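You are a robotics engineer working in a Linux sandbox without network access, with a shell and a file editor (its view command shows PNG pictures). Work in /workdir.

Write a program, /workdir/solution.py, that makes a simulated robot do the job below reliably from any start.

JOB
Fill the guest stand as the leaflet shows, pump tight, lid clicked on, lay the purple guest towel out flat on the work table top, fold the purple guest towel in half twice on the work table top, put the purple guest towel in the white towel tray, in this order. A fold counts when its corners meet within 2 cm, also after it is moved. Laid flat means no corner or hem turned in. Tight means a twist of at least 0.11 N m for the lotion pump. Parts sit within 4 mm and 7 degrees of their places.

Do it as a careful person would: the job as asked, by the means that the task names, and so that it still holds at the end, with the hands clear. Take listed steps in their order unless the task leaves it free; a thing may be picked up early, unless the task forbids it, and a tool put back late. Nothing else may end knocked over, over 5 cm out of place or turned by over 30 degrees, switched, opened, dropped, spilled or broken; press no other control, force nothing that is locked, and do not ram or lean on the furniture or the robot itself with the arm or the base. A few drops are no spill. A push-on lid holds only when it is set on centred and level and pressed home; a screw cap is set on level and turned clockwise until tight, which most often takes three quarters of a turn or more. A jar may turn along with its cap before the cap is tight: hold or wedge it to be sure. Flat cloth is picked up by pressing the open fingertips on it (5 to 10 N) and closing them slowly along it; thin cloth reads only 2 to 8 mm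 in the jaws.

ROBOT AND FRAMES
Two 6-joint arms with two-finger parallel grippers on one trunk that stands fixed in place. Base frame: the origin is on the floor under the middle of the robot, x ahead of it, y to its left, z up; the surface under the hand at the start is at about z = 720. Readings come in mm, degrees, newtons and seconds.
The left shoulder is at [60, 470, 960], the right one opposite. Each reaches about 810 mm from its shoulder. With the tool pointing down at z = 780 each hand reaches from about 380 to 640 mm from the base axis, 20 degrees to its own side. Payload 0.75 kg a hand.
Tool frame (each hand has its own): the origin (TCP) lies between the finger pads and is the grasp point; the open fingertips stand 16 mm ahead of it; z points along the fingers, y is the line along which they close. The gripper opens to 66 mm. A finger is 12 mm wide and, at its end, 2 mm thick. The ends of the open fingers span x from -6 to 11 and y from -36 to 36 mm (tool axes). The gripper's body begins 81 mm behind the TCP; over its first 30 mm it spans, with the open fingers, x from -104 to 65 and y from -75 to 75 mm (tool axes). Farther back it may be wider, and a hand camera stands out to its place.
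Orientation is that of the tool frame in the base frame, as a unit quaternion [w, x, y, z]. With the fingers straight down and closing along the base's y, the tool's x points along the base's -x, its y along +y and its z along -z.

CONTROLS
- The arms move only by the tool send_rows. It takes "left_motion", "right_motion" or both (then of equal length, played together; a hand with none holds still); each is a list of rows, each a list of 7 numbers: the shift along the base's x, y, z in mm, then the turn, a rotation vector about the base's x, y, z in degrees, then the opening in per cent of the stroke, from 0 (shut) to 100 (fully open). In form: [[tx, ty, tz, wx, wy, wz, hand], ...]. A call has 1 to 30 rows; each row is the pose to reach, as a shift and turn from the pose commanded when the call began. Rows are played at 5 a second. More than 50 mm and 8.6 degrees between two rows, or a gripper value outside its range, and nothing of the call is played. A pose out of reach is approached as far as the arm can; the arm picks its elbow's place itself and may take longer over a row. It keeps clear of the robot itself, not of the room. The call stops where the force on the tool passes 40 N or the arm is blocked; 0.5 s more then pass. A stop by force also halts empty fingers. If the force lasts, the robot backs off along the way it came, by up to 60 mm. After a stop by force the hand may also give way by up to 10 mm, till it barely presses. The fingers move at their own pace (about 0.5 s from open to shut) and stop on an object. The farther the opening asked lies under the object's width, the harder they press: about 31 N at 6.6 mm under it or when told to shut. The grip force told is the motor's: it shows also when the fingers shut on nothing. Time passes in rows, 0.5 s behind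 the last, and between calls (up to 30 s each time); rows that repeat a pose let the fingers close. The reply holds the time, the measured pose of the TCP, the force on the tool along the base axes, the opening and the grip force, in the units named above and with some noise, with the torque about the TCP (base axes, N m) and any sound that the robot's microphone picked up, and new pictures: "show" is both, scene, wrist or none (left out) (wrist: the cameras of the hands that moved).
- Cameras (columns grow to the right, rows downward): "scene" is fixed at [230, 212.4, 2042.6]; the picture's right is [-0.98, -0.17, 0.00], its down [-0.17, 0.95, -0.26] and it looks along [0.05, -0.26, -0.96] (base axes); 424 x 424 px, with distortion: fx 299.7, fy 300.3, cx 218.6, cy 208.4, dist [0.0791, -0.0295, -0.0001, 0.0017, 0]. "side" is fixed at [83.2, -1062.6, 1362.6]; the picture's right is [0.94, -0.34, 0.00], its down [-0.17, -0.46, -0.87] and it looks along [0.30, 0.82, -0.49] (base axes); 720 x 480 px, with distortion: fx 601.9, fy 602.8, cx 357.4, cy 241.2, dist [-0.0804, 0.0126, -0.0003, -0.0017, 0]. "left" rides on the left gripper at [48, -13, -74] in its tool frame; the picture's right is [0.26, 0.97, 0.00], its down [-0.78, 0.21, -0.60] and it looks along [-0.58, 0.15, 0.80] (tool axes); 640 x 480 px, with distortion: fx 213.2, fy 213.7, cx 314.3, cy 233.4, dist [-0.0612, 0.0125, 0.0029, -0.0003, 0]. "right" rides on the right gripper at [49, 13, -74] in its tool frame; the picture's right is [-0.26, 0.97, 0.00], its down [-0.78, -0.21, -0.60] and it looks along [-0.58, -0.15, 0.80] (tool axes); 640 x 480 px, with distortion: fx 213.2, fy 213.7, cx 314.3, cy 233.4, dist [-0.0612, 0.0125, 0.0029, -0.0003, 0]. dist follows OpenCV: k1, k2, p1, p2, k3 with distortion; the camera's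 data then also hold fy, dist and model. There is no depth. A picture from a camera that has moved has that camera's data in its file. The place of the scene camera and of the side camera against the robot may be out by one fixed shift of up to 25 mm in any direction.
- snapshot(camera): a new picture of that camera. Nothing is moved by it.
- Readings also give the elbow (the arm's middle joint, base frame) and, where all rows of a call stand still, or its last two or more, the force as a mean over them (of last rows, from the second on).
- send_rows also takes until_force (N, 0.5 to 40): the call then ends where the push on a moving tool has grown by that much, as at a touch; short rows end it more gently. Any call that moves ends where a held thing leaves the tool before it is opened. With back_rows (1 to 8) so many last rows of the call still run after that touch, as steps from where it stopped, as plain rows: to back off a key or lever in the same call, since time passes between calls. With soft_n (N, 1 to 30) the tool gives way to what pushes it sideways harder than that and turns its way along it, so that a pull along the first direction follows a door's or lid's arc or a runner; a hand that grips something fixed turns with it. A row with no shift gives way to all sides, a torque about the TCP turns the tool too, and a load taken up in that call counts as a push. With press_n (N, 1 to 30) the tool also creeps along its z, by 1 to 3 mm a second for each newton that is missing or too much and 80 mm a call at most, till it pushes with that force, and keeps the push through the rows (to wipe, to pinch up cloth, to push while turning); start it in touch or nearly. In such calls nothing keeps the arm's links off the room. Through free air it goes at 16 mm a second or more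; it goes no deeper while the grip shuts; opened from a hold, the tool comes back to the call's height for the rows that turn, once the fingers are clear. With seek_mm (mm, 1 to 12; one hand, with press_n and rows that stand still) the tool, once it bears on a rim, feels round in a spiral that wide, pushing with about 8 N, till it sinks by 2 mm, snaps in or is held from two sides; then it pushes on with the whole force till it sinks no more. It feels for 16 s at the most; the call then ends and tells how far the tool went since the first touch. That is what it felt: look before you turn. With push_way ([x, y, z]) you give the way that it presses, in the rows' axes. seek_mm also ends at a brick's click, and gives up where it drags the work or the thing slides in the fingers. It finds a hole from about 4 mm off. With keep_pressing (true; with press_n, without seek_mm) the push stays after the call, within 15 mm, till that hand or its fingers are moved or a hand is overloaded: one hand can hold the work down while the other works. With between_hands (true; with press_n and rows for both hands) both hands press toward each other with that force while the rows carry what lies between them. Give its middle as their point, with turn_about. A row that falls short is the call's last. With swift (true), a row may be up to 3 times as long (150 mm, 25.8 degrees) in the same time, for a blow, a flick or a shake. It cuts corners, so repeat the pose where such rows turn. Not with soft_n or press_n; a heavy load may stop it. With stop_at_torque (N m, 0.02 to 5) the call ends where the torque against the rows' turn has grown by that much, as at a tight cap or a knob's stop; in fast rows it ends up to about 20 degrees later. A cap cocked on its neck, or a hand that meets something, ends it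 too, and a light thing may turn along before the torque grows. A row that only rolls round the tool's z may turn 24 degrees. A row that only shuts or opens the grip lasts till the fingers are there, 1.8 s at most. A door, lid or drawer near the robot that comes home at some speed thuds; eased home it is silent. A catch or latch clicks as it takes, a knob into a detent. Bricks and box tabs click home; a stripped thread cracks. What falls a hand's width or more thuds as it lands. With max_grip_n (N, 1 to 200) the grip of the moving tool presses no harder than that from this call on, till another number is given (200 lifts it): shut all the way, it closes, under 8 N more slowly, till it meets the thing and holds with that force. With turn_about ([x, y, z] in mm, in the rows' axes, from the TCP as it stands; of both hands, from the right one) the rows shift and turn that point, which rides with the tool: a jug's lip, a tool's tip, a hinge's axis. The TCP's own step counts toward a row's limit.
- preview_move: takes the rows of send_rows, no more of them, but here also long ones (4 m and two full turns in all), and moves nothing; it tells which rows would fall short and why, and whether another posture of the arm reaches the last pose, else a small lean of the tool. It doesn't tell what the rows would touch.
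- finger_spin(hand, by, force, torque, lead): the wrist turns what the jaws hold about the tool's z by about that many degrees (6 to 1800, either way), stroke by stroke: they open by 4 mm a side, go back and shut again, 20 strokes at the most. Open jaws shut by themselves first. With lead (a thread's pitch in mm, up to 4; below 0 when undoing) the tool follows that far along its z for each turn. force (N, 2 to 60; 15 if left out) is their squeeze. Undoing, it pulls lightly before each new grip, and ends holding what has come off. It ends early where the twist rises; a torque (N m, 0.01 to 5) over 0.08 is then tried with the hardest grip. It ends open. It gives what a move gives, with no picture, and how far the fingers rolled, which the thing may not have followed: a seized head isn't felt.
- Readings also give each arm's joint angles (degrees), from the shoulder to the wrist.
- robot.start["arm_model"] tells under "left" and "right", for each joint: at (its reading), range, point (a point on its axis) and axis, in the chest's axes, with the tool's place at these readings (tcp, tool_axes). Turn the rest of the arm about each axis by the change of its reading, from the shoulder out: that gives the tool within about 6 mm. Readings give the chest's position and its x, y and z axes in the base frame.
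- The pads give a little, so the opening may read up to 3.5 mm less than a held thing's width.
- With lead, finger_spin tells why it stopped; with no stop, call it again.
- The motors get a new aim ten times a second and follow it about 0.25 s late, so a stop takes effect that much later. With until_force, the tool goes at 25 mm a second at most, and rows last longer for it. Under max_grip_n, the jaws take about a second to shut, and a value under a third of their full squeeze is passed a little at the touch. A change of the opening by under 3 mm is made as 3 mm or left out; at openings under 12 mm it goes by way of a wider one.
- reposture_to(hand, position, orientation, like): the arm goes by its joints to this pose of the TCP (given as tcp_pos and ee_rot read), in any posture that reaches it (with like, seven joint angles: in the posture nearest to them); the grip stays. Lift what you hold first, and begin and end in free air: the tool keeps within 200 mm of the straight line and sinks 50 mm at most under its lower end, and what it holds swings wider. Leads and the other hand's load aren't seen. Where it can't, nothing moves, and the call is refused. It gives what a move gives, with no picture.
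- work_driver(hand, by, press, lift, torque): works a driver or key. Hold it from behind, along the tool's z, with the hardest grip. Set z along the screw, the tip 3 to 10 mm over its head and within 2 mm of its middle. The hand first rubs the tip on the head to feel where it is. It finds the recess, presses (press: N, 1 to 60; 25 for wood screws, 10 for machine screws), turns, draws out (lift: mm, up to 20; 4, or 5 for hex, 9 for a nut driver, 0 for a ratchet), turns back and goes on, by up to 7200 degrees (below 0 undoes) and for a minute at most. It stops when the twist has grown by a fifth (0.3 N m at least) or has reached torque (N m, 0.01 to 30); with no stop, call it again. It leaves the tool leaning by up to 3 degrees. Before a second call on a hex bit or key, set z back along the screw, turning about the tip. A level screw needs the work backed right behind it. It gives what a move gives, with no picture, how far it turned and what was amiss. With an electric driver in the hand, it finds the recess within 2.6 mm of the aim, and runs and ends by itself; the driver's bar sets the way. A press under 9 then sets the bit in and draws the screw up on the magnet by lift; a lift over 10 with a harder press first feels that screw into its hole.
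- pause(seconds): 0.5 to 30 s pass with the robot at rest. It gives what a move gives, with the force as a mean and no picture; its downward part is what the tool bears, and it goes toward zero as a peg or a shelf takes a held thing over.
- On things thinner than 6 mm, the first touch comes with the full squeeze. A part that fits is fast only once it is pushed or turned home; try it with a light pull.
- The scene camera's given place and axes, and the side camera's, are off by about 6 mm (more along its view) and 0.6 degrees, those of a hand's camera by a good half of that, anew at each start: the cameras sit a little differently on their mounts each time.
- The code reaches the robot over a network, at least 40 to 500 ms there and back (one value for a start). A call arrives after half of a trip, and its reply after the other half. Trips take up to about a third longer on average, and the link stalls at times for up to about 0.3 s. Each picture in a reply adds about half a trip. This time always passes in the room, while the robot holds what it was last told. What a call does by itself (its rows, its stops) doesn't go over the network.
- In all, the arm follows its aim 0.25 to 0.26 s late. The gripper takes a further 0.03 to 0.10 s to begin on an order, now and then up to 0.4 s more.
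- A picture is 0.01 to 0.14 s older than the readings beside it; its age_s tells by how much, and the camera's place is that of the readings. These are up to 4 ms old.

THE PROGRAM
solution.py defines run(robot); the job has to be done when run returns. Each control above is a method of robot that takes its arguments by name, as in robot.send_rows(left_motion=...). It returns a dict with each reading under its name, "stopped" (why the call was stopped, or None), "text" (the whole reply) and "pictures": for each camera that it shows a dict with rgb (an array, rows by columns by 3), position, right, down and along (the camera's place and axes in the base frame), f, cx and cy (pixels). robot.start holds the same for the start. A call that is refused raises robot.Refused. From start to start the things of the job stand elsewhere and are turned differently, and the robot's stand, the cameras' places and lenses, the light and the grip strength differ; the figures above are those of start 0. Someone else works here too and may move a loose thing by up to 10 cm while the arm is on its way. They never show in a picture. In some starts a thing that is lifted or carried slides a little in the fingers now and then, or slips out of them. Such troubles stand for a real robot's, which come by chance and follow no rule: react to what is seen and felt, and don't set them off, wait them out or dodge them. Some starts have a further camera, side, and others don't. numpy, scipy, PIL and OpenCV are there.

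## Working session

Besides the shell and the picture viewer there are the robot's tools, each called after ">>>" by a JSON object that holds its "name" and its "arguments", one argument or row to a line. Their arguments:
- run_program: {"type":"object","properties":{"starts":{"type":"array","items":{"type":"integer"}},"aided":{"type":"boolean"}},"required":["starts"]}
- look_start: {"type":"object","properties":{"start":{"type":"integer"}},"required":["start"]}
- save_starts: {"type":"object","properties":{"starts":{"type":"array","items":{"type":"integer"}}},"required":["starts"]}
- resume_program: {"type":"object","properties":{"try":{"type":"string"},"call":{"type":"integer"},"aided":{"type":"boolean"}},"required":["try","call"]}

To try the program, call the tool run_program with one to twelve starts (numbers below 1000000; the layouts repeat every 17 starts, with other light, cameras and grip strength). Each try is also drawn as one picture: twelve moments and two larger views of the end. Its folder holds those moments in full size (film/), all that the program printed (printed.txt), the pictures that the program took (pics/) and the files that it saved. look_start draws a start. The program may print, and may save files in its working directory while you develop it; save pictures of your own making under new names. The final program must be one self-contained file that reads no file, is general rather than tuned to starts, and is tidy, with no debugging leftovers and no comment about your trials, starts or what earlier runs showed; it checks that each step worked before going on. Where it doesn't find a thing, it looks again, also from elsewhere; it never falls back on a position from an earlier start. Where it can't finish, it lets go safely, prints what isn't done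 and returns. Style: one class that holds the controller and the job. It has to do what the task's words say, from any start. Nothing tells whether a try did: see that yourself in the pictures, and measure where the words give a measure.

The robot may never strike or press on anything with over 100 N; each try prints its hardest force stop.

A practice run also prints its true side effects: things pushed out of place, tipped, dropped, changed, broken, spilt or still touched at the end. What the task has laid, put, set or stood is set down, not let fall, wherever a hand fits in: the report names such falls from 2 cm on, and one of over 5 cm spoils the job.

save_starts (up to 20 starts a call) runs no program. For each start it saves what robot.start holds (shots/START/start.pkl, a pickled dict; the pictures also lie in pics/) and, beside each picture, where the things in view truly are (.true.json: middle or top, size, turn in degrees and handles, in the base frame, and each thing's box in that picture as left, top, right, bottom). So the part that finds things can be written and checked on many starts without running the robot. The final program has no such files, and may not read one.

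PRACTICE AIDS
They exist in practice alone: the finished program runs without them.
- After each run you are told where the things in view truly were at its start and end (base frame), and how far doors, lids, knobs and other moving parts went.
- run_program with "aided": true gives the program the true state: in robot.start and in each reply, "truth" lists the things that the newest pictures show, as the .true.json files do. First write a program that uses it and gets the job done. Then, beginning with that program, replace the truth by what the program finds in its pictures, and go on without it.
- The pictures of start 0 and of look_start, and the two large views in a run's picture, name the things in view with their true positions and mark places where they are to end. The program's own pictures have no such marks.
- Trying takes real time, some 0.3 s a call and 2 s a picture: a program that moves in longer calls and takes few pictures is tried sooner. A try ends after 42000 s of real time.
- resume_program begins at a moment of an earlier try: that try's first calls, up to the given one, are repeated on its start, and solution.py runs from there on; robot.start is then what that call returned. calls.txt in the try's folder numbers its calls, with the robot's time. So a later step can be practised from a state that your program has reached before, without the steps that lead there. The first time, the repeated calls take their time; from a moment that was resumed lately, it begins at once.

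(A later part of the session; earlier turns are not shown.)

```bash
cd /workdir/dev && cat job_stand.py
```

```text
    # ------------------------------------------------------------ where the things are

    def where(self, name):
        """The middle of a thing's foot."""
        board, point = self.stands[name]
        return apply(self.board(board), point)

    def note(self, name, point):
        board = 'stand' if self.over('stand', point) else 'blue tray'
        self.stands[name] = board, apply(inverse(self.board(board)), point)

    def over(self, board, points, margin=0.0):
        return (np.abs(apply(inverse(self.board(board)), points)[..., :2]) < np.add(BOARDS[board][:2], margin)).all(-1)

    def ground(self, points):
        """The height of what a thing would stand on at these points."""
        return TABLE + np.where(self.over('stand', points), STAND_TOP, np.where(self.over('blue tray', points), TRAY_FLOOR, 0))

    def cylinders(self, skip=()):
        """All that stands about, as upright cylinders (x, y, radius, foot, top)."""
        out = []
        for name in self.stands:
            if name not in skip and name != self.load:
                x, y, z = self.where(name)
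                solids = FIXTURES.get(name) or THINGS[name].solids
                out += [(x, y, radius, z + foot, z + top) for radius, foot, top in solids]
        return out

    def load_mask(self, view):
        """Where the thing in the hand hides the room."""
        mask = np.zeros_like(view.hidden)
        if self.load in THINGS and view.hand == 'right':
            for radius, foot, top in THINGS[self.load].solids:
                points = apply(self.in_hand, surface_of([(0, 0, radius + 1.5, foot, top)]))
                pixels = project(view.pic, self.mount['right'], points)
                cv2.fillConvexPoly(mask, cv2.convexHull(np.round(pixels).astype(np.int32)), 1)
        return mask

    def check(self, name, view, foot=None):
        """Fit a standing thing near foot, or near where it was; gives its foot and how well it fits."""
        foot = self.where(name) if foot is None else foot
        others = self.cylinders([name])
        pose, _, share = fit_round(THINGS[name], view, frame(foot), [4, 4, 0.6, 0.2, 0.2, 0.1], others, hidden=view.covered)
        return pose[:3, 3], share * (tint_share(THINGS[name], view, pose, others) > 0.25)

    def search(self, name, view, middle, span):
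        """Search a view for a standing thing within span of middle; tells whether it was found."""
        steps = np.arange(-span, span, 3.0)
        feet = np.stack(np.meshgrid(middle[0] + steps, middle[1] + steps, TABLE), -1).reshape(-1, 3)
        feet[:, 2] = self.ground(feet) + PUMP_FOOT * (name == 'pump')
        for x, y, radius, _, _ in self.cylinders([name, 'holder']):
            feet = feet[np.hypot(feet[:, 0] - x, feet[:, 1] - y) > radius + THINGS[name].solids[0][0] - 6]
        if name == 'pump':
            feet = feet[self.over('blue tray', feet, -10)]
        fits = [(score, *self.check(name, view, foot)) for score, foot in round_guesses(THINGS[name], view, feet, 5)]
        _, foot, share = max(fits, key=lambda fit: fit[2] + 0.5 * fit[0], default=(0, None, 0))
        if share > 0.45:
            self.note(name, foot)
        return share > 0.45

    def look_down(self, hand, point, height=270.0, heading=0.0):
        """Take a view from over point."""
        for lean, back in ((-10, 0), (0, 30), (10, 70), (25, 130), (35, 200)):
            spot = np.r_[point[:2], TABLE + height] - back * turn([0, 0, heading])[:, 0]
            goal = tool_at(spot, tool_axes(heading, lean), self.mount[hand][:3, 3])
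            if self.room_in_joints(hand, goal) > 2 and goal[0, 3] > PEDESTAL[0] + 20:
                break
        self.travel(hand, goal, STROKE, show=True)
        return self.look(hand)

    def views_of(self, hand, point, first=270):
        """Views of a place, from one side after another."""
        for x, y, height, heading in ((0, 0, first, 0), (-20, -40, 290, 30), (-20, 50, 290, -30), (50, 0, 340, 0), (0, 0, 230, 60)):
            yield self.look_down(hand, np.add(point[:2], [x, y]), height, heading)

    def locate_board(self, hand, name, point):
        self.known.discard(name)
        if not any(self.find_board(view, name) for view in self.views_of(hand, point)):
            raise Trouble(f'the {name} was not found')

    def locate(self, name, point, span=130, height=270):
        """Find a standing thing anew; gives the view that showed it."""
        self.stands.pop(name, None)
        for view in self.views_of('right', point, height):
            if self.search(name, view, point, span):
                return view
        raise Trouble(f'the {name} was not found')

    def survey(self):
        """Find the tray, the stand and all that is to go onto it."""
        view = self.look('right')
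        for name, ahead in (('blue tray', 0), ('stand', 150)):
            if not self.find_board(view, name):
                self.locate_board('right', name, self.pose('right')[:2, 3] + [ahead, 0])
        self.note('socket', apply(self.board('stand'), SOCKET * [1, 1, 0]))
        for board, names in (('stand', ['lid']), ('blue tray', ['mug', 'flask', 'soap', 'dish', 'pot', 'pump'])):
            view = self.look_down('right', self.board(board)[:3, 3])
            for name in [name for name in names if not self.search(name, view, self.board(board)[:3, 3], 130)]:
                self.locate(name, self.board(board)[:3, 3], 220)
        self.note('holder', self.where('pump') - [0, 0, PUMP_FOOT])

    # ------------------------------------------------------------ keeping clear

    def room_in_joints(self, hand, goal):
        """How far, in degrees, the joints stay from their limits with the tool at goal; negative if out of reach."""
        bearing, heading = self.bearing(hand, goal[:3, 3] - 200 * goal[:3, 2]), heading_of(goal)
        side = 1 if hand == 'right' else -1
        return self.joints_for(hand, goal, np.array([side * bearing, 25, 80, 0, 70, side * wrap(bearing - heading)]))[1]

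    def obstacles(self, skip=()):
        points = [[(PEDESTAL[0] - back, y, z) for y in range(-650, 650, 20)
                   for back, z in ((0, PEDESTAL[1]), (0, PEDESTAL[1] - 25), (25, PEDESTAL[1]), (50, PEDESTAL[1]))]]
        if self.cylinders(skip):
            points.append(surface_of(self.cylinders(skip)))
        if 'stand' in self.known:
            points.append(apply(self.board('stand'), [(x, y, STAND_TOP) for x in range(-66, 67, 22) for y in range(-105, 106, 21)]))
        return np.concatenate(points)

    def room(self, hand, pose, opening, points, with_load=False):
        """The least distance of the hand, and of its load if asked, from the points."""
        points = points[np.linalg.norm(points - pose[:3, 3], axis=1) < 240]
        if not len(points):
            return 100.0
        room = room_between(hand_boxes(hand, opening), pose, points)
        if with_load and hand == 'right' and self.load:
            local = apply(inverse(pose @ self.in_hand), points)
            radius, length = BULK[self.load]
            beyond = np.c_[np.hypot(local[:, 0], local[:, 1]) - radius, -local[:, 2], local[:, 2] - length]
            room = min(room, np.linalg.norm(beyond.clip(0), axis=1).min())
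        return room

    def travel(self, hand, goal, opening=None, **options):
        """Go up, across and down to goal, no higher than is needed to clear everything."""
        start, points = self.pose(hand), self.obstacles()
        size = max(self.gap(hand), opening or 0)
        steps = int(2 + np.abs(offset(goal, start) / [15, 15, 1e3, 10, 10, 10]).max())
        for height in np.arange(min(start[2, 3], goal[2, 3]), 1100, 8.0):
            tops = [lifted(pose, max(0, height - pose[2, 3])) for pose in (start, goal)]
            way = self.way_round(hand, *tops)
            poses = along_path(way, np.linspace(0, 1, len(way)), np.linspace(0, 1, steps + 1))
            if min(self.room(hand, pose, size, points, True) for pose in poses) > 9:
                break
        stopped = self.move(hand, way + [goal], opening, **options)
        if stopped:
            self.move(hand, lifted(self.pose(hand), 40))
            raise Trouble(f'the {hand} arm was stopped: {stopped}')

    def way_round(self, hand, start, goal):
        """Poses from start to goal that turn the hand the way round which its wrist allows."""
        bearings = [self.bearing(hand, pose[:3, 3] - 200 * pose[:3, 2]) for pose in (start, goal)]
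        ends = [bearing + wrap(heading_of(pose) - bearing) for bearing, pose in zip(bearings, (start, goal))]
        unturned = frame(goal[:3, 3], turn([0, 0, ends[0] - ends[1]]) @ goal[:3, :3])
        shares = np.linspace(0, 1, 2 + int(abs(ends[1] - ends[0]) / 45))
        return [frame(pose[:3, 3], turn([0, 0, share * (ends[1] - ends[0])]) @ pose[:3, :3])
                for pose, share in zip(along_path([start, unturned], [0, 1], shares), shares)]

    def roomiest(self, poses, opening, skip, rise=60.0):
        """Of (cost, pose) pairs for the right hand, the reachable pose with most room, at and above it."""
        points = self.obstacles(skip)
        rooms = [min(self.room('right', lifted(pose, up), opening, points) for up in (0, 15, 30)) for _, pose in poses]
        for k in np.argsort([cost - min(room, 14) for room, (cost, _) in zip(rooms, poses)]):
            if rooms[k] > 0 and all(self.room_in_joints('right', lifted(poses[k][1], up)) > 3 for up in (-5, rise)):
                return poses[k][1]
        raise Trouble('there is no room for the hand')

    # ------------------------------------------------------------ picking up and setting down

    def lean_for(self, point):
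        """How far the tool has to lean outward to reach point with ease, and to keep off the standing brush."""
        tall = self.obstacles()
        tall = tall[(tall[:, 2] > TABLE + 120) & (tall[:, 0] > PEDESTAL[0])]
        for lean in (0, 8, 16, 24):
            poses = [tool_at(point, tool_axes(heading, lean), PAD) for heading in range(10, 51, 10)]
            if self.room_in_joints('right', poses[0]) > 7 and max(self.room('right', pose, 40, tall) for pose in poses) > 13:
                return lean
        return 30

    def pick(self, name, goal, headings=range(-120, 121, 10)):
        """Take a standing thing between the fingers and lift it a little, held so that it can be set down at goal."""
        thing = THINGS[name]
        (width, height), top = thing.grip, max(solid[2] for solid in thing.solids)
        opening = min(STROKE, max(width + 16, 36))
        for _ in range(5):
            foot = self.where(name)
            lean = max(self.lean_for(point + [0, 0, height]) for point in (foot, goal))
            grasp = self.roomiest([(abs(heading) / 30, tool_at(foot + [0, 0, height], tool_axes(heading, lean), PAD))
                                   for heading in headings], opening, [name, 'holder'])
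            self.travel('right', lifted(grasp, top - height + 30), opening, show=True)
            for rise in (top - height + 8, 0):
                seen, share = self.check(name, self.look('right'))
                if share < 0.4 or np.linalg.norm(seen - foot) > 8:
                    break
                self.note(name, seen)
                grasp = tool_at(np.r_[seen[:2], foot[2] + height], grasp[:3, :3], PAD)
                if rise:
                    self.move('right', lifted(grasp, rise), speed=60, show=True)
            else:
                self.settle('right', lifted(grasp, top - height + 8), 1.5)
                if not self.move('right', grasp, speed=40, until_force=12) and self.close_on(name, grasp):
                    return
                self.grip({'right': opening})
            self.move('right', lifted(self.pose('right'), top - height + 10))
            self.locate(name, foot)
        raise Trouble(f'the {name} could not be picked up')

    def close_on(self, name, grasp):
        width = THINGS[name].grip[0]
        self.settle('right', grasp, 1.5, 2)
        self.grip({'right': max(0.0, width - 12)}, 5)
        if abs(self.gap('right') + 1.5 - width) > 4:
            return False
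        self.in_hand = inverse(self.pose('right')) @ frame(self.where(name))
        self.in_hand[1, 3] *= 0.3
        self.load = name
        return True

    def see_load(self, view):
        """Measure how the load lies in the fingers, also if it has slid or tipped; tells whether it was seen there."""
        thing, tool = THINGS[self.load], self.pose('right')
        if self.gap('right') < thing.grip[0] - 6:
            return False
        pose, pads = tool @ self.in_hand, apply(tool, PAD)
        lever = np.eye(6)
        lever[:3, 3:] = np.radians(np.cross(np.eye(3), pose[:3, 3] - pads)).T
        mix = lever @ np.kron(np.eye(2), tool[:3, :3]) * [1.5, 0.8, 1.5, 1.0, 2.0, 0.2]
        fits = [fit_round(thing, view, pose, mix @ mix.T * (0.05 if self.load == 'brush' else 1))]
        for slides, tips in (((4, 8, 13, -4), (0,)), ((0, 5, 10), (-7, 7, -14, 14, -22, 22))):
            if max(fit[2] for fit in fits) < 0.62:
                fits += [fit_round(thing, view, nudged(pose, lever @ np.r_[0, 0, -slide, tip * tool[:3, 1]]), mix @ mix.T)
                         for slide in slides for tip in tips]
        pose, _, share = max(fits, key=lambda fit: fit[2] + 0.06 * (fit is fits[0]))
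        say('    load', len(fits), round(share, 2), (inverse(tool) @ pose)[:3, 3], turn_of(pose[:3, :3])[:2])
        if share > 0.4 and self.load == 'pump':
            x, y, z = pose[:3, 3]
            tip, _, seen = fit_round(TUBE, view, pose, [1.5, 1.5, 0.1, 0.1, 0.1, 0.1], [(x, y, 13.3, z + 33, z + 47.5)], (5, 3, 2))
            say('    tip', round(seen, 2), tip[:3, 3] - pose[:3, 3])
            if seen > 0.6:
                swing = np.degrees(np.cross(tip[:3, 3] - pose[:3, 3], pose[:3, 2]) / 45)
                pose = frame(tip[:3, 3], turn(swing) @ pose[:3, :3])
        if share > 0.4:
            self.in_hand = inverse(tool) @ pose
        return share > 0.4

    def holding(self, foot, heading):
        """The tool pose in which the load stands upright with its foot at foot."""
        axes = tool_axes(heading)
        up = axes @ self.in_hand[:3, 2]
        tilt = np.cross(up, [0, 0, 1])
        return tool_at(foot, turn(unit(tilt) * np.degrees(np.arccos(min(1.0, up[2])))) @ axes, self.in_hand[:3, 3])

    def load_foot(self):
        return (self.pose('right') @ self.in_hand)[:3, 3]

    def align(self, target, heading, within, under=None):
        """Bring the load's foot to target(), by sight; under is the thing that it is to go onto."""
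        for _ in range(6):
            view = self.look('right')
            if not self.see_load(view):
                raise Slipped(f'the {self.load} slipped')
            if under:
                foot, share = self.check(under, view)
                say('    under', round(share, 2), foot - self.where(under))
                if share > 0.3 and np.linalg.norm(foot - self.where(under)) < 3:
                    self.note(under, np.r_[foot[:2], self.where(under)[2]])
< truncated lines 266-330 >
        """Set a thing aside on the emptiest spot of the tray, out of the way of the hand at grasp."""
        radius, top = BULK[name]

        def room_at(p):
            gaps = [np.hypot(p[0] - x, p[1] - y) - r - radius for x, y, r, _, _ in self.cylinders([name])]
            if grasp is not None:
                gaps.append(self.room('right', grasp, 22, surface_of([(p[0], p[1], radius, p[2], p[2] + top)])))
            return min(gaps)

        spot = max(apply(self.board('blue tray'), [(x, y, TRAY_FLOOR) for x in range(-20, 53, 4) for y in range(-72, 73, 4)]), key=room_at)
        self.pick(name, spot)
        heading = self.carry(spot, 12)
        self.align(lambda: spot + [0, 0, 6], heading, 3)
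        say('  parked', self.lower(spot - [0, 0, 4], heading))
        self.let_go()

    def lay_soap(self):
        self.pick('soap', self.place_of('soap'))
        heading = self.carry(self.place_of('soap'), 22, ['dish'])
        self.insert(lambda: self.place_of('soap'), 8, heading, 1.2)
        self.let_go()

    def close_pot(self):
        """Set the lid on the pot and press it home."""
        self.pick('lid', self.place_of('lid'))

        def rim(rise=0.0):
            return self.where('pot') + [0, 0, PLACES['lid'][1] + rise]

        heading = self.carry(rim(), 22, ['pot'])
        for _ in range(4):
            self.align(lambda: rim(12), heading, 0.7, 'pot')
            if self.lower(rim(2), heading) < 3.5:
                for force in (12, 22, 28):
                    self.heard = ''
                    self.bear_down(heading, force)
                    say('  lid', force, self.load_foot() - rim(), self.heard)
                    if self.heard:
                        return self.let_go()
            self.move('right', self.holding(rim(13), heading), speed=40, show=True)
        raise Trouble('the lid would not click on')

    def nozzle_bearing(self, view, pose):
        """Which way the nozzle of the pump at pose points, in degrees about its axis."""
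        angles = np.arange(-180, 180, 3.0)
        gold = view.lab[..., 2] * (1 - view.hidden)

        def level(side):
            points = [apply(frame(axes=turn([0, 0, a])), [(r, side, NOZZLE[1]) for r in range(15, 24, 2)]) for a in angles]
            return sample(gold, project(view.pic, view.cam, apply(pose, points))).mean(1)

        return angles[np.argmax(level(0) - np.maximum(level(-5), level(5)))]

    def heading(self, hand='right'):
        return heading_of(self.pose(hand))

    def bearing(self, hand, point):
        """The direction of a point from the hand's shoulder."""
        out = point[:2] - self.arm[hand]['points'][0][:2]
        return np.degrees(np.arctan2(out[1], out[0]))

    def pressing(self, hand, point, force):
        """Where to aim so that the soft arm presses straight down on point with about that force."""
        return point - force / 0.8 * (turn([0, 0, self.bearing(hand, point)]) @ [0.47, 0, 1])

    def set_pump(self):
        """Take the pump from its holder, hang it into the flask and start its thread."""
        view = self.locate('pump', self.where('pump'), 110, 210)
        self.note('holder', self.where('pump') - [0, 0, PUMP_FOOT])
        nozzle = wrap(self.nozzle_bearing(view, frame(self.where('pump'))), 180)
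        self.pick('pump', self.place_of('pump'), [nozzle + side for side in (0, -20, 20)])
        self.move('right', lifted(self.pose('right'), 56), speed=40)

        def neck(rise=0.0):
            return self.where('flask') + [0, 0, PUMP_LOOSE + rise]

        heading = self.carry(neck(), 50, ['flask'], [self.bearing('right', neck()) + 155])
        self.insert(lambda: neck(12), 64 - PUMP_LOOSE, heading, 0.7, 'flask', 0)
        for _ in range(3):
            self.align(lambda: neck(9), heading, 0.9, 'flask')
            if self.lower(neck(-2), heading) < 4.8:
                break
        self.bear_down(heading, 6)
        self.twist(heading, 310)
        self.let_go()

    def see_pump(self):
        """Measure the pump on the flask; gives where its nozzle points."""
        view = self.look('right')
        foot, share = self.check('flask', view)
        if share > 0.3 and np.linalg.norm(foot - self.place_of('flask')) < 2.5:
            self.note('flask', np.r_[foot[:2], self.place_of('flask')[2]])
        guess = np.r_[self.where('flask')[:2], self.where('pump')[2]]
        pose, _, share = fit_round(THINGS['pump'], view, frame(guess), [0.5, 0.5, 2, 0.3, 0.3, 0.1])
        say('  pump seen', round(share, 2), pose[:3, 3] - self.place_of('flask'), rel(self.robot, 'pump'), rel(self.robot, 'flask'))
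        height = np.clip(pose[2, 3] - self.where('flask')[2], PLACES['pump'][1], PUMP_LOOSE)
        self.note('pump', self.where('flask') + [0, 0, height] if share > 0.5 else guess)
        return self.nozzle_bearing(view, frame(self.where('pump')))

    def take_head(self, highest):
        """Grip the pump's head, clear of the nozzle, with the fingertips on its collar."""
        heading = highest - max(0.0, (highest - self.see_pump() + 12) % 180 - 24)

        def grasp(rise):
            return tool_at(self.where('pump') + [0, 0, COLLAR + rise], tool_axes(heading), PAD)

        self.move('right', self.way_round('right', self.pose('right'), grasp(28)), 36, speed=80, show=True)
        self.see_pump()
        self.move('right', grasp(1.5), speed=40)
        self.settle('right', grasp(1.5), 1.2)
        self.grip({'right': 0}, 5)
        say('  head', self.gap('right'), apply(self.pose('right'), PAD) - self.place_of('flask'))
        if abs(self.gap('right') - 15.5) > 3:
            raise Trouble('the pump could not be gripped')
        self.load, self.in_hand = 'pump', inverse(self.pose('right')) @ frame(np.r_[apply(self.pose('right'), PAD)[:2], self.where('pump')[2]])
        self.in_hand[0, 3] = (inverse(self.pose('right')) @ frame(self.where('pump')))[0, 3]
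        return heading

    def bear_down(self, heading, force):
        """Press the load down with about that force, without pushing it aside."""
        foot = np.r_[self.where(PLACES[self.load][0])[:2], self.load_foot()[2]]
        pads, aim = apply(self.holding(foot, heading), PAD), self.pressing('right', foot, force)
        self.move('right', self.pose('right'))
        for _ in range(3):
            if self.move('right', self.holding(aim, heading), speed=25, pressed=True):
                break
            miss = (apply(self.pose('right'), PAD) - pads) * [1, 1, 0]
            say('    press', miss, self.reply['right_force'], self.load_foot()[2] - foot[2], extra(self.reply))
            if np.linalg.norm(miss) < 1.5 and abs(force - self.push('right')) < 3.5:
                break
            aim = self.pressing('right', aim - miss, np.clip(force - self.push('right'), -8, 8))

    def twist(self, heading, by):
        """Turn the pump clockwise as it is pressed; gives the new heading and whether the pump resists."""
        aim = (self.goal['right'] @ self.in_hand)[:3, 3]
        stopped = self.move('right', [self.holding(aim - [0, 0, a / 120], heading - a) for a in np.linspace(0, by, int(2 + by / 10))],
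                            pressed=True, stop_at_torque=TWIST)
        heading += wrap(self.heading() - heading + by / 2) - by / 2
        felt = -self.reading('right')[:3, 2] @ self.reply['right_wrist_torque']
        say('  turn', round(heading), self.load_foot() - self.place_of('flask'), self.reply['right_force'], round(felt, 2), bool(stopped))
        return heading, bool(stopped) or felt > TWIST

    def screw_pump(self):
        """Screw the pump down until it sits low and resists again and again; pressing holds the flask still."""
        middle = self.bearing('right', self.where('flask'))
        for force in (14, 18, 20, 22, 24, 26, 26):
            heading, resisted = self.take_head(middle + 158), 0
            self.bear_down(heading, force)
            while heading > middle - 150 and resisted < 3:
                heading, resists = self.twist(heading, min(50, heading - middle + 158))
                resisted = (resisted + 1) * resists
                if resists and resisted < 3:
                    self.bear_down(heading, force + 2)
            self.let_go()
            self.see_pump()
            if resisted > 2 and self.where('pump')[2] < self.place_of('pump')[2] + 2:
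                return
        raise Trouble('the pump would not get tight')

    def face_nozzle(self):
        """Turn the flask in its well, by the pump, until the nozzle points to the front as in the leaflet."""
        middle = self.bearing('right', self.where('flask'))
        for _ in range(3):
            by = (self.see_pump() - heading_of(self.board('stand')) - 180 + 20) % 360 - 20
            say('  nozzle off', by)
            if abs(by) < 6:
                return
            heading = self.take_head(middle + min(158, by / 2 + 90))
            foot, by = self.load_foot(), min(by, heading - middle + 158)
            self.move('right', [self.holding(foot, heading - a) for a in np.linspace(0, by, int(2 + abs(by) / 10))])
            self.let_go()

    # ------------------------------------------------------------ the toothbrush

    def find_brush(self):
        """The pose of the lying brush, and its covariance."""
        for view in self.views_of('right', self.board('blue tray')[:3, 3], 220):
            fits = [fit_round(THINGS['brush'], view, guess, [4, 4, 5, 1.5, 1.5, 4], self.cylinders())
                    for guess in brush_guesses(view, TABLE + 18)]
            pose, cov, share = max(fits, key=lambda fit: fit[2])
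            say('  brush', share, pose[:3, 3], pose[:3, 2] * 57.3)
            if share > 0.75:
                return pose, cov
        raise Trouble('the toothbrush was not found')

    def brush_grasp(self, lying, skip=()):
        """A slanting grip on the handle, rolled about it as far as the hand needs for room."""
        left = unit(np.cross([0, 0, 1], lying[:3, 2]))
        axes = np.c_[lying[:3, 2], left, np.cross(lying[:3, 2], left)]
        point = apply(lying, [0, 0, THINGS['brush'].grip[1]])
        depth = 7.0 if point[2] > self.ground(point) + 10 else 10.0
        return self.roomiest([(abs(roll) / 5, tool_at(point, axes @ turn([roll, 0, 0]) @ tool_axes(0, -20), [3, 0, depth]))
                              for roll in range(-35, 36, 5)], 22, skip)

    def pick_brush(self):
        for _ in range(5):
            lying, cov = self.find_brush()
            grasp = self.brush_grasp(lying, ['pot'])
            if self.room('right', grasp, 22, surface_of(self.cylinders(set(self.stands) - {'pot'}))) < 4:
                self.park('pot', grasp)
                continue
            in_hand = inverse(grasp) @ lying
            self.travel('right', lifted(grasp @ frame([0, 0, -22]), 30), 30, show=True)
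            for back in (22, 0):
                seen, cov, share = fit_round(THINGS['brush'], self.look('right'), lying, cov + np.diag([1, 1, 0.6, 0.3, 0.3, 0.5]) ** 2, self.cylinders())
                say('  brush', share, seen[:3, 3], seen[:3, 2] * 57.3)
                if share < 0.45:
                    break
                swing = np.degrees(np.cross(lying[:3, 2], seen[:3, 2]))
                lying = frame(seen[:3, 3], turn(swing) @ lying[:3, :3])
                grasp = lying @ inverse(in_hand)
                if back:
                    self.move('right', grasp @ frame([0, 0, -back]), 22, speed=60, show=True)
            else:
                self.settle('right', grasp @ frame([0, 0, -22]), 1.5)
                self.move('right', grasp, speed=30)
                self.settle('right', grasp, 1.2, 2)
                self.grip({'right': 0}, 5)
                say('  closed', self.gap('right'), (inverse(self.pose('right')) @ lying)[:3, 3], in_hand[:3, 3])
                if abs(self.gap('right') - 10.5) < 3:
                    in_hand[[0, 2], 3] = (inverse(self.pose('right')) @ lying)[[0, 2], 3]
                    self.load, self.in_hand = 'brush', in_hand
                    return self.move('right', lifted(self.pose('right'), 30), speed=50, show=True)
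                self.grip({'right': 22})
            self.move('right', [self.pose('right') @ frame([0, 0, -22]), lifted(self.pose('right') @ frame([0, 0, -22]), 30)])
        raise Trouble('the toothbrush could not be picked up')

    def stand_brush(self):
        """Turn the brush upright and lower it into its socket."""
        self.pick_brush()
        self.see_load(self.look('right'))

        def seat():
            return self.where('socket') + [0, 0, SOCKET[2] - SOCKET_DEPTH]

        self.travel('right', tool_at(seat() + [-15, -25, 130], tool_axes(60, 10)), speed=100, show=True)
        self.see_load(self.look('right'))
        self.travel('right', self.holding(seat() + [-25, -45, SOCKET_DEPTH + 25], 60), speed=100, show=True)
        self.see_load(self.look('right'))
        heading = self.carry(seat(), SOCKET_DEPTH + 12, ['socket'], (45, 60, 75))
        self.insert(seat, SOCKET_DEPTH, heading, force=0, probe=2.5)
        self.empty.discard('socket')
        self.move('right', self.pose('right'))
        self.load = None
        self.note('brush', seat())
        self.grip({'right': 26}, 4)
        back = self.pose('right') @ frame([0, 0, -45])
        self.move('right', [back, lifted(back, 120), tool_at(seat() + [-20, -35, 200], tool_axes(heading), PAD)], speed=100)

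    def face_bristles(self):
        """Turn the standing brush by its flat head until the bristles point as in the leaflet."""
        def at(heading, rise, ahead=0.0):
            return tool_at(self.where('brush') + [0, 0, BULK['brush'][1] + rise], tool_axes(heading), TIP + [ahead, 0, 0])

        for turns in range(4):
            self.travel('right', at(0, 30), 30, show=True)
            bearing, plain = bristle_bearing(self.look('right'), self.where('brush'))
            wanted = heading_of(self.board('stand')) - 90
            say('  bristles', bearing, plain, wanted, rel(self.robot, 'brush'))
            if plain < 0.2:
                raise Trouble('the toothbrush does not stand in its socket')
            if turns and abs(wrap(bearing - wanted)) < 12:
                return
            start, end, ahead = (wrap(bearing + 180), wanted + 180, 1.8) if abs(bearing) > 40 else (bearing, wanted, -2.5)
            self.move('right', self.way_round('right', self.pose('right'), at(start, 10, ahead)) + [at(start, -11, ahead)], speed=60)
            self.settle('right', at(start, -11, ahead), 1.2)
            self.grip({'right': 0}, 6)
            say('  gap', self.gap('right'))
            self.move('right', [at(heading, -10, ahead) for heading in np.linspace(start, end, int(2 + abs(end - start) / 10))])
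            self.settle('right', at(end, -10.5, ahead), 1.0)
            self.grip({'right': 26}, 5)
            self.move('right', at(end, 20, ahead), speed=60)
        raise Trouble('the toothbrush could not be turned')
```

```bash
cd /workdir/dev && sed -n 262,332p job_stand.py
```

```text
                foot, share = self.check(under, view)
                say('    under', round(share, 2), foot - self.where(under))
                if share > 0.3 and np.linalg.norm(foot - self.where(under)) < 3:
                    self.note(under, np.r_[foot[:2], self.where(under)[2]])
            goal, miss = self.holding(target(), heading), self.load_foot() - target()
            if np.hypot(*miss[:2]) < within and abs(miss[2]) < 2 and np.abs(offset(goal, self.pose('right'))[3:]).max() < 1:
                break
            self.move('right', nudged(goal, np.r_[miss * 0.15, 0, 0, 0]), speed=40, show=True)
        say('  aligned', _, miss)

    def carry(self, target, rise, skip=(), headings=range(-120, 121, 10)):
        """Carry the load until its foot hovers by rise over target; gives the hand's heading."""
        poses = [(abs(heading) / 30, self.holding(target, heading)) for heading in headings]
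        best = self.roomiest(poses, min(STROKE, self.gap('right') + 14), skip, rise + 25)
        self.travel('right', lifted(best, rise), speed=100, show=True)
        return next(heading for heading, (_, pose) in zip(headings, poses) if pose is best)

    def lower(self, foot, heading):
        """Lower the load toward foot, with the soft arm as a spring; gives how far above it the load has stayed."""
        self.move('right', self.holding(foot, heading), speed=25, touch=True)
        return self.load_foot()[2] - foot[2]

    def insert(self, place, depth, heading, within=0.7, under=None, force=2.5, probe=0.0):
        """Lower the load onto place(), which lies by depth under the rim that it has to pass.

        Where the camera tells the distance poorly, further tries lie by probe nearer and farther."""
        for shift in (0, 0, 1, -1, 2, -2, 0, 0):
            def seat():
                return place() + shift * probe * turn([0, 0, heading])[:, 0]

            self.align(lambda: seat() + [0, 0, depth + 4], heading, within, under)
            entry = min(depth + 2, 8)
            left = self.lower(seat() + [0, 0, depth - entry], heading)
            say('  lowered', left, self.load_foot() - seat(), self.reply['right_force'])
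            if left < entry - 3:
                self.lower(self.pressing('right', seat(), force), heading)
                say('  seated', self.load_foot() - seat(), self.reply['right_force'])
                if self.load_foot()[2] < seat()[2] + max(2.5, min(5, depth / 2)):
                    return
            self.move('right', self.holding(seat() + [0, 0, depth + 5], heading), speed=40, show=True)
        raise Trouble(f'the {self.load} would not go into its place')

    def let_go(self):
        """Open the fingers and draw the hand up clear of the load."""
        name, top = self.load, BULK[self.load][1]
        self.move('right', self.pose('right'))
        self.note(name, self.load_foot())
        self.load = None
        self.grip({'right': min(STROKE, self.gap('right') + 14)}, 4)
        tips = apply(self.pose('right'), TIP)[2]
        self.move('right', lifted(self.pose('right'), self.where(name)[2] + top + 15 - tips), speed=70, show=True)

    # ------------------------------------------------------------ filling the stand

    def place_of(self, name):
        """Where the foot of a thing belongs."""
        well, height = PLACES[name]
        return apply(self.board('stand'), [*WELLS[well][:2], STAND_TOP - WELL_DEPTH + height])

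    def seat(self, name):
        """Stand a thing in its well."""
        self.pick(name, self.place_of(name))
        heading = self.carry(self.place_of(name), WELL_DEPTH + 12)
        self.insert(lambda: self.place_of(name), WELL_DEPTH, heading)
        self.empty.discard(name)
        self.let_go()
        say('check', self.check(name, self.look('right'), self.place_of(name)), self.place_of(name))

    def park(self, name, grasp=None):
        """Set a thing aside on the emptiest spot of the tray, out of the way of the hand at grasp."""
        radius, top = BULK[name]
```

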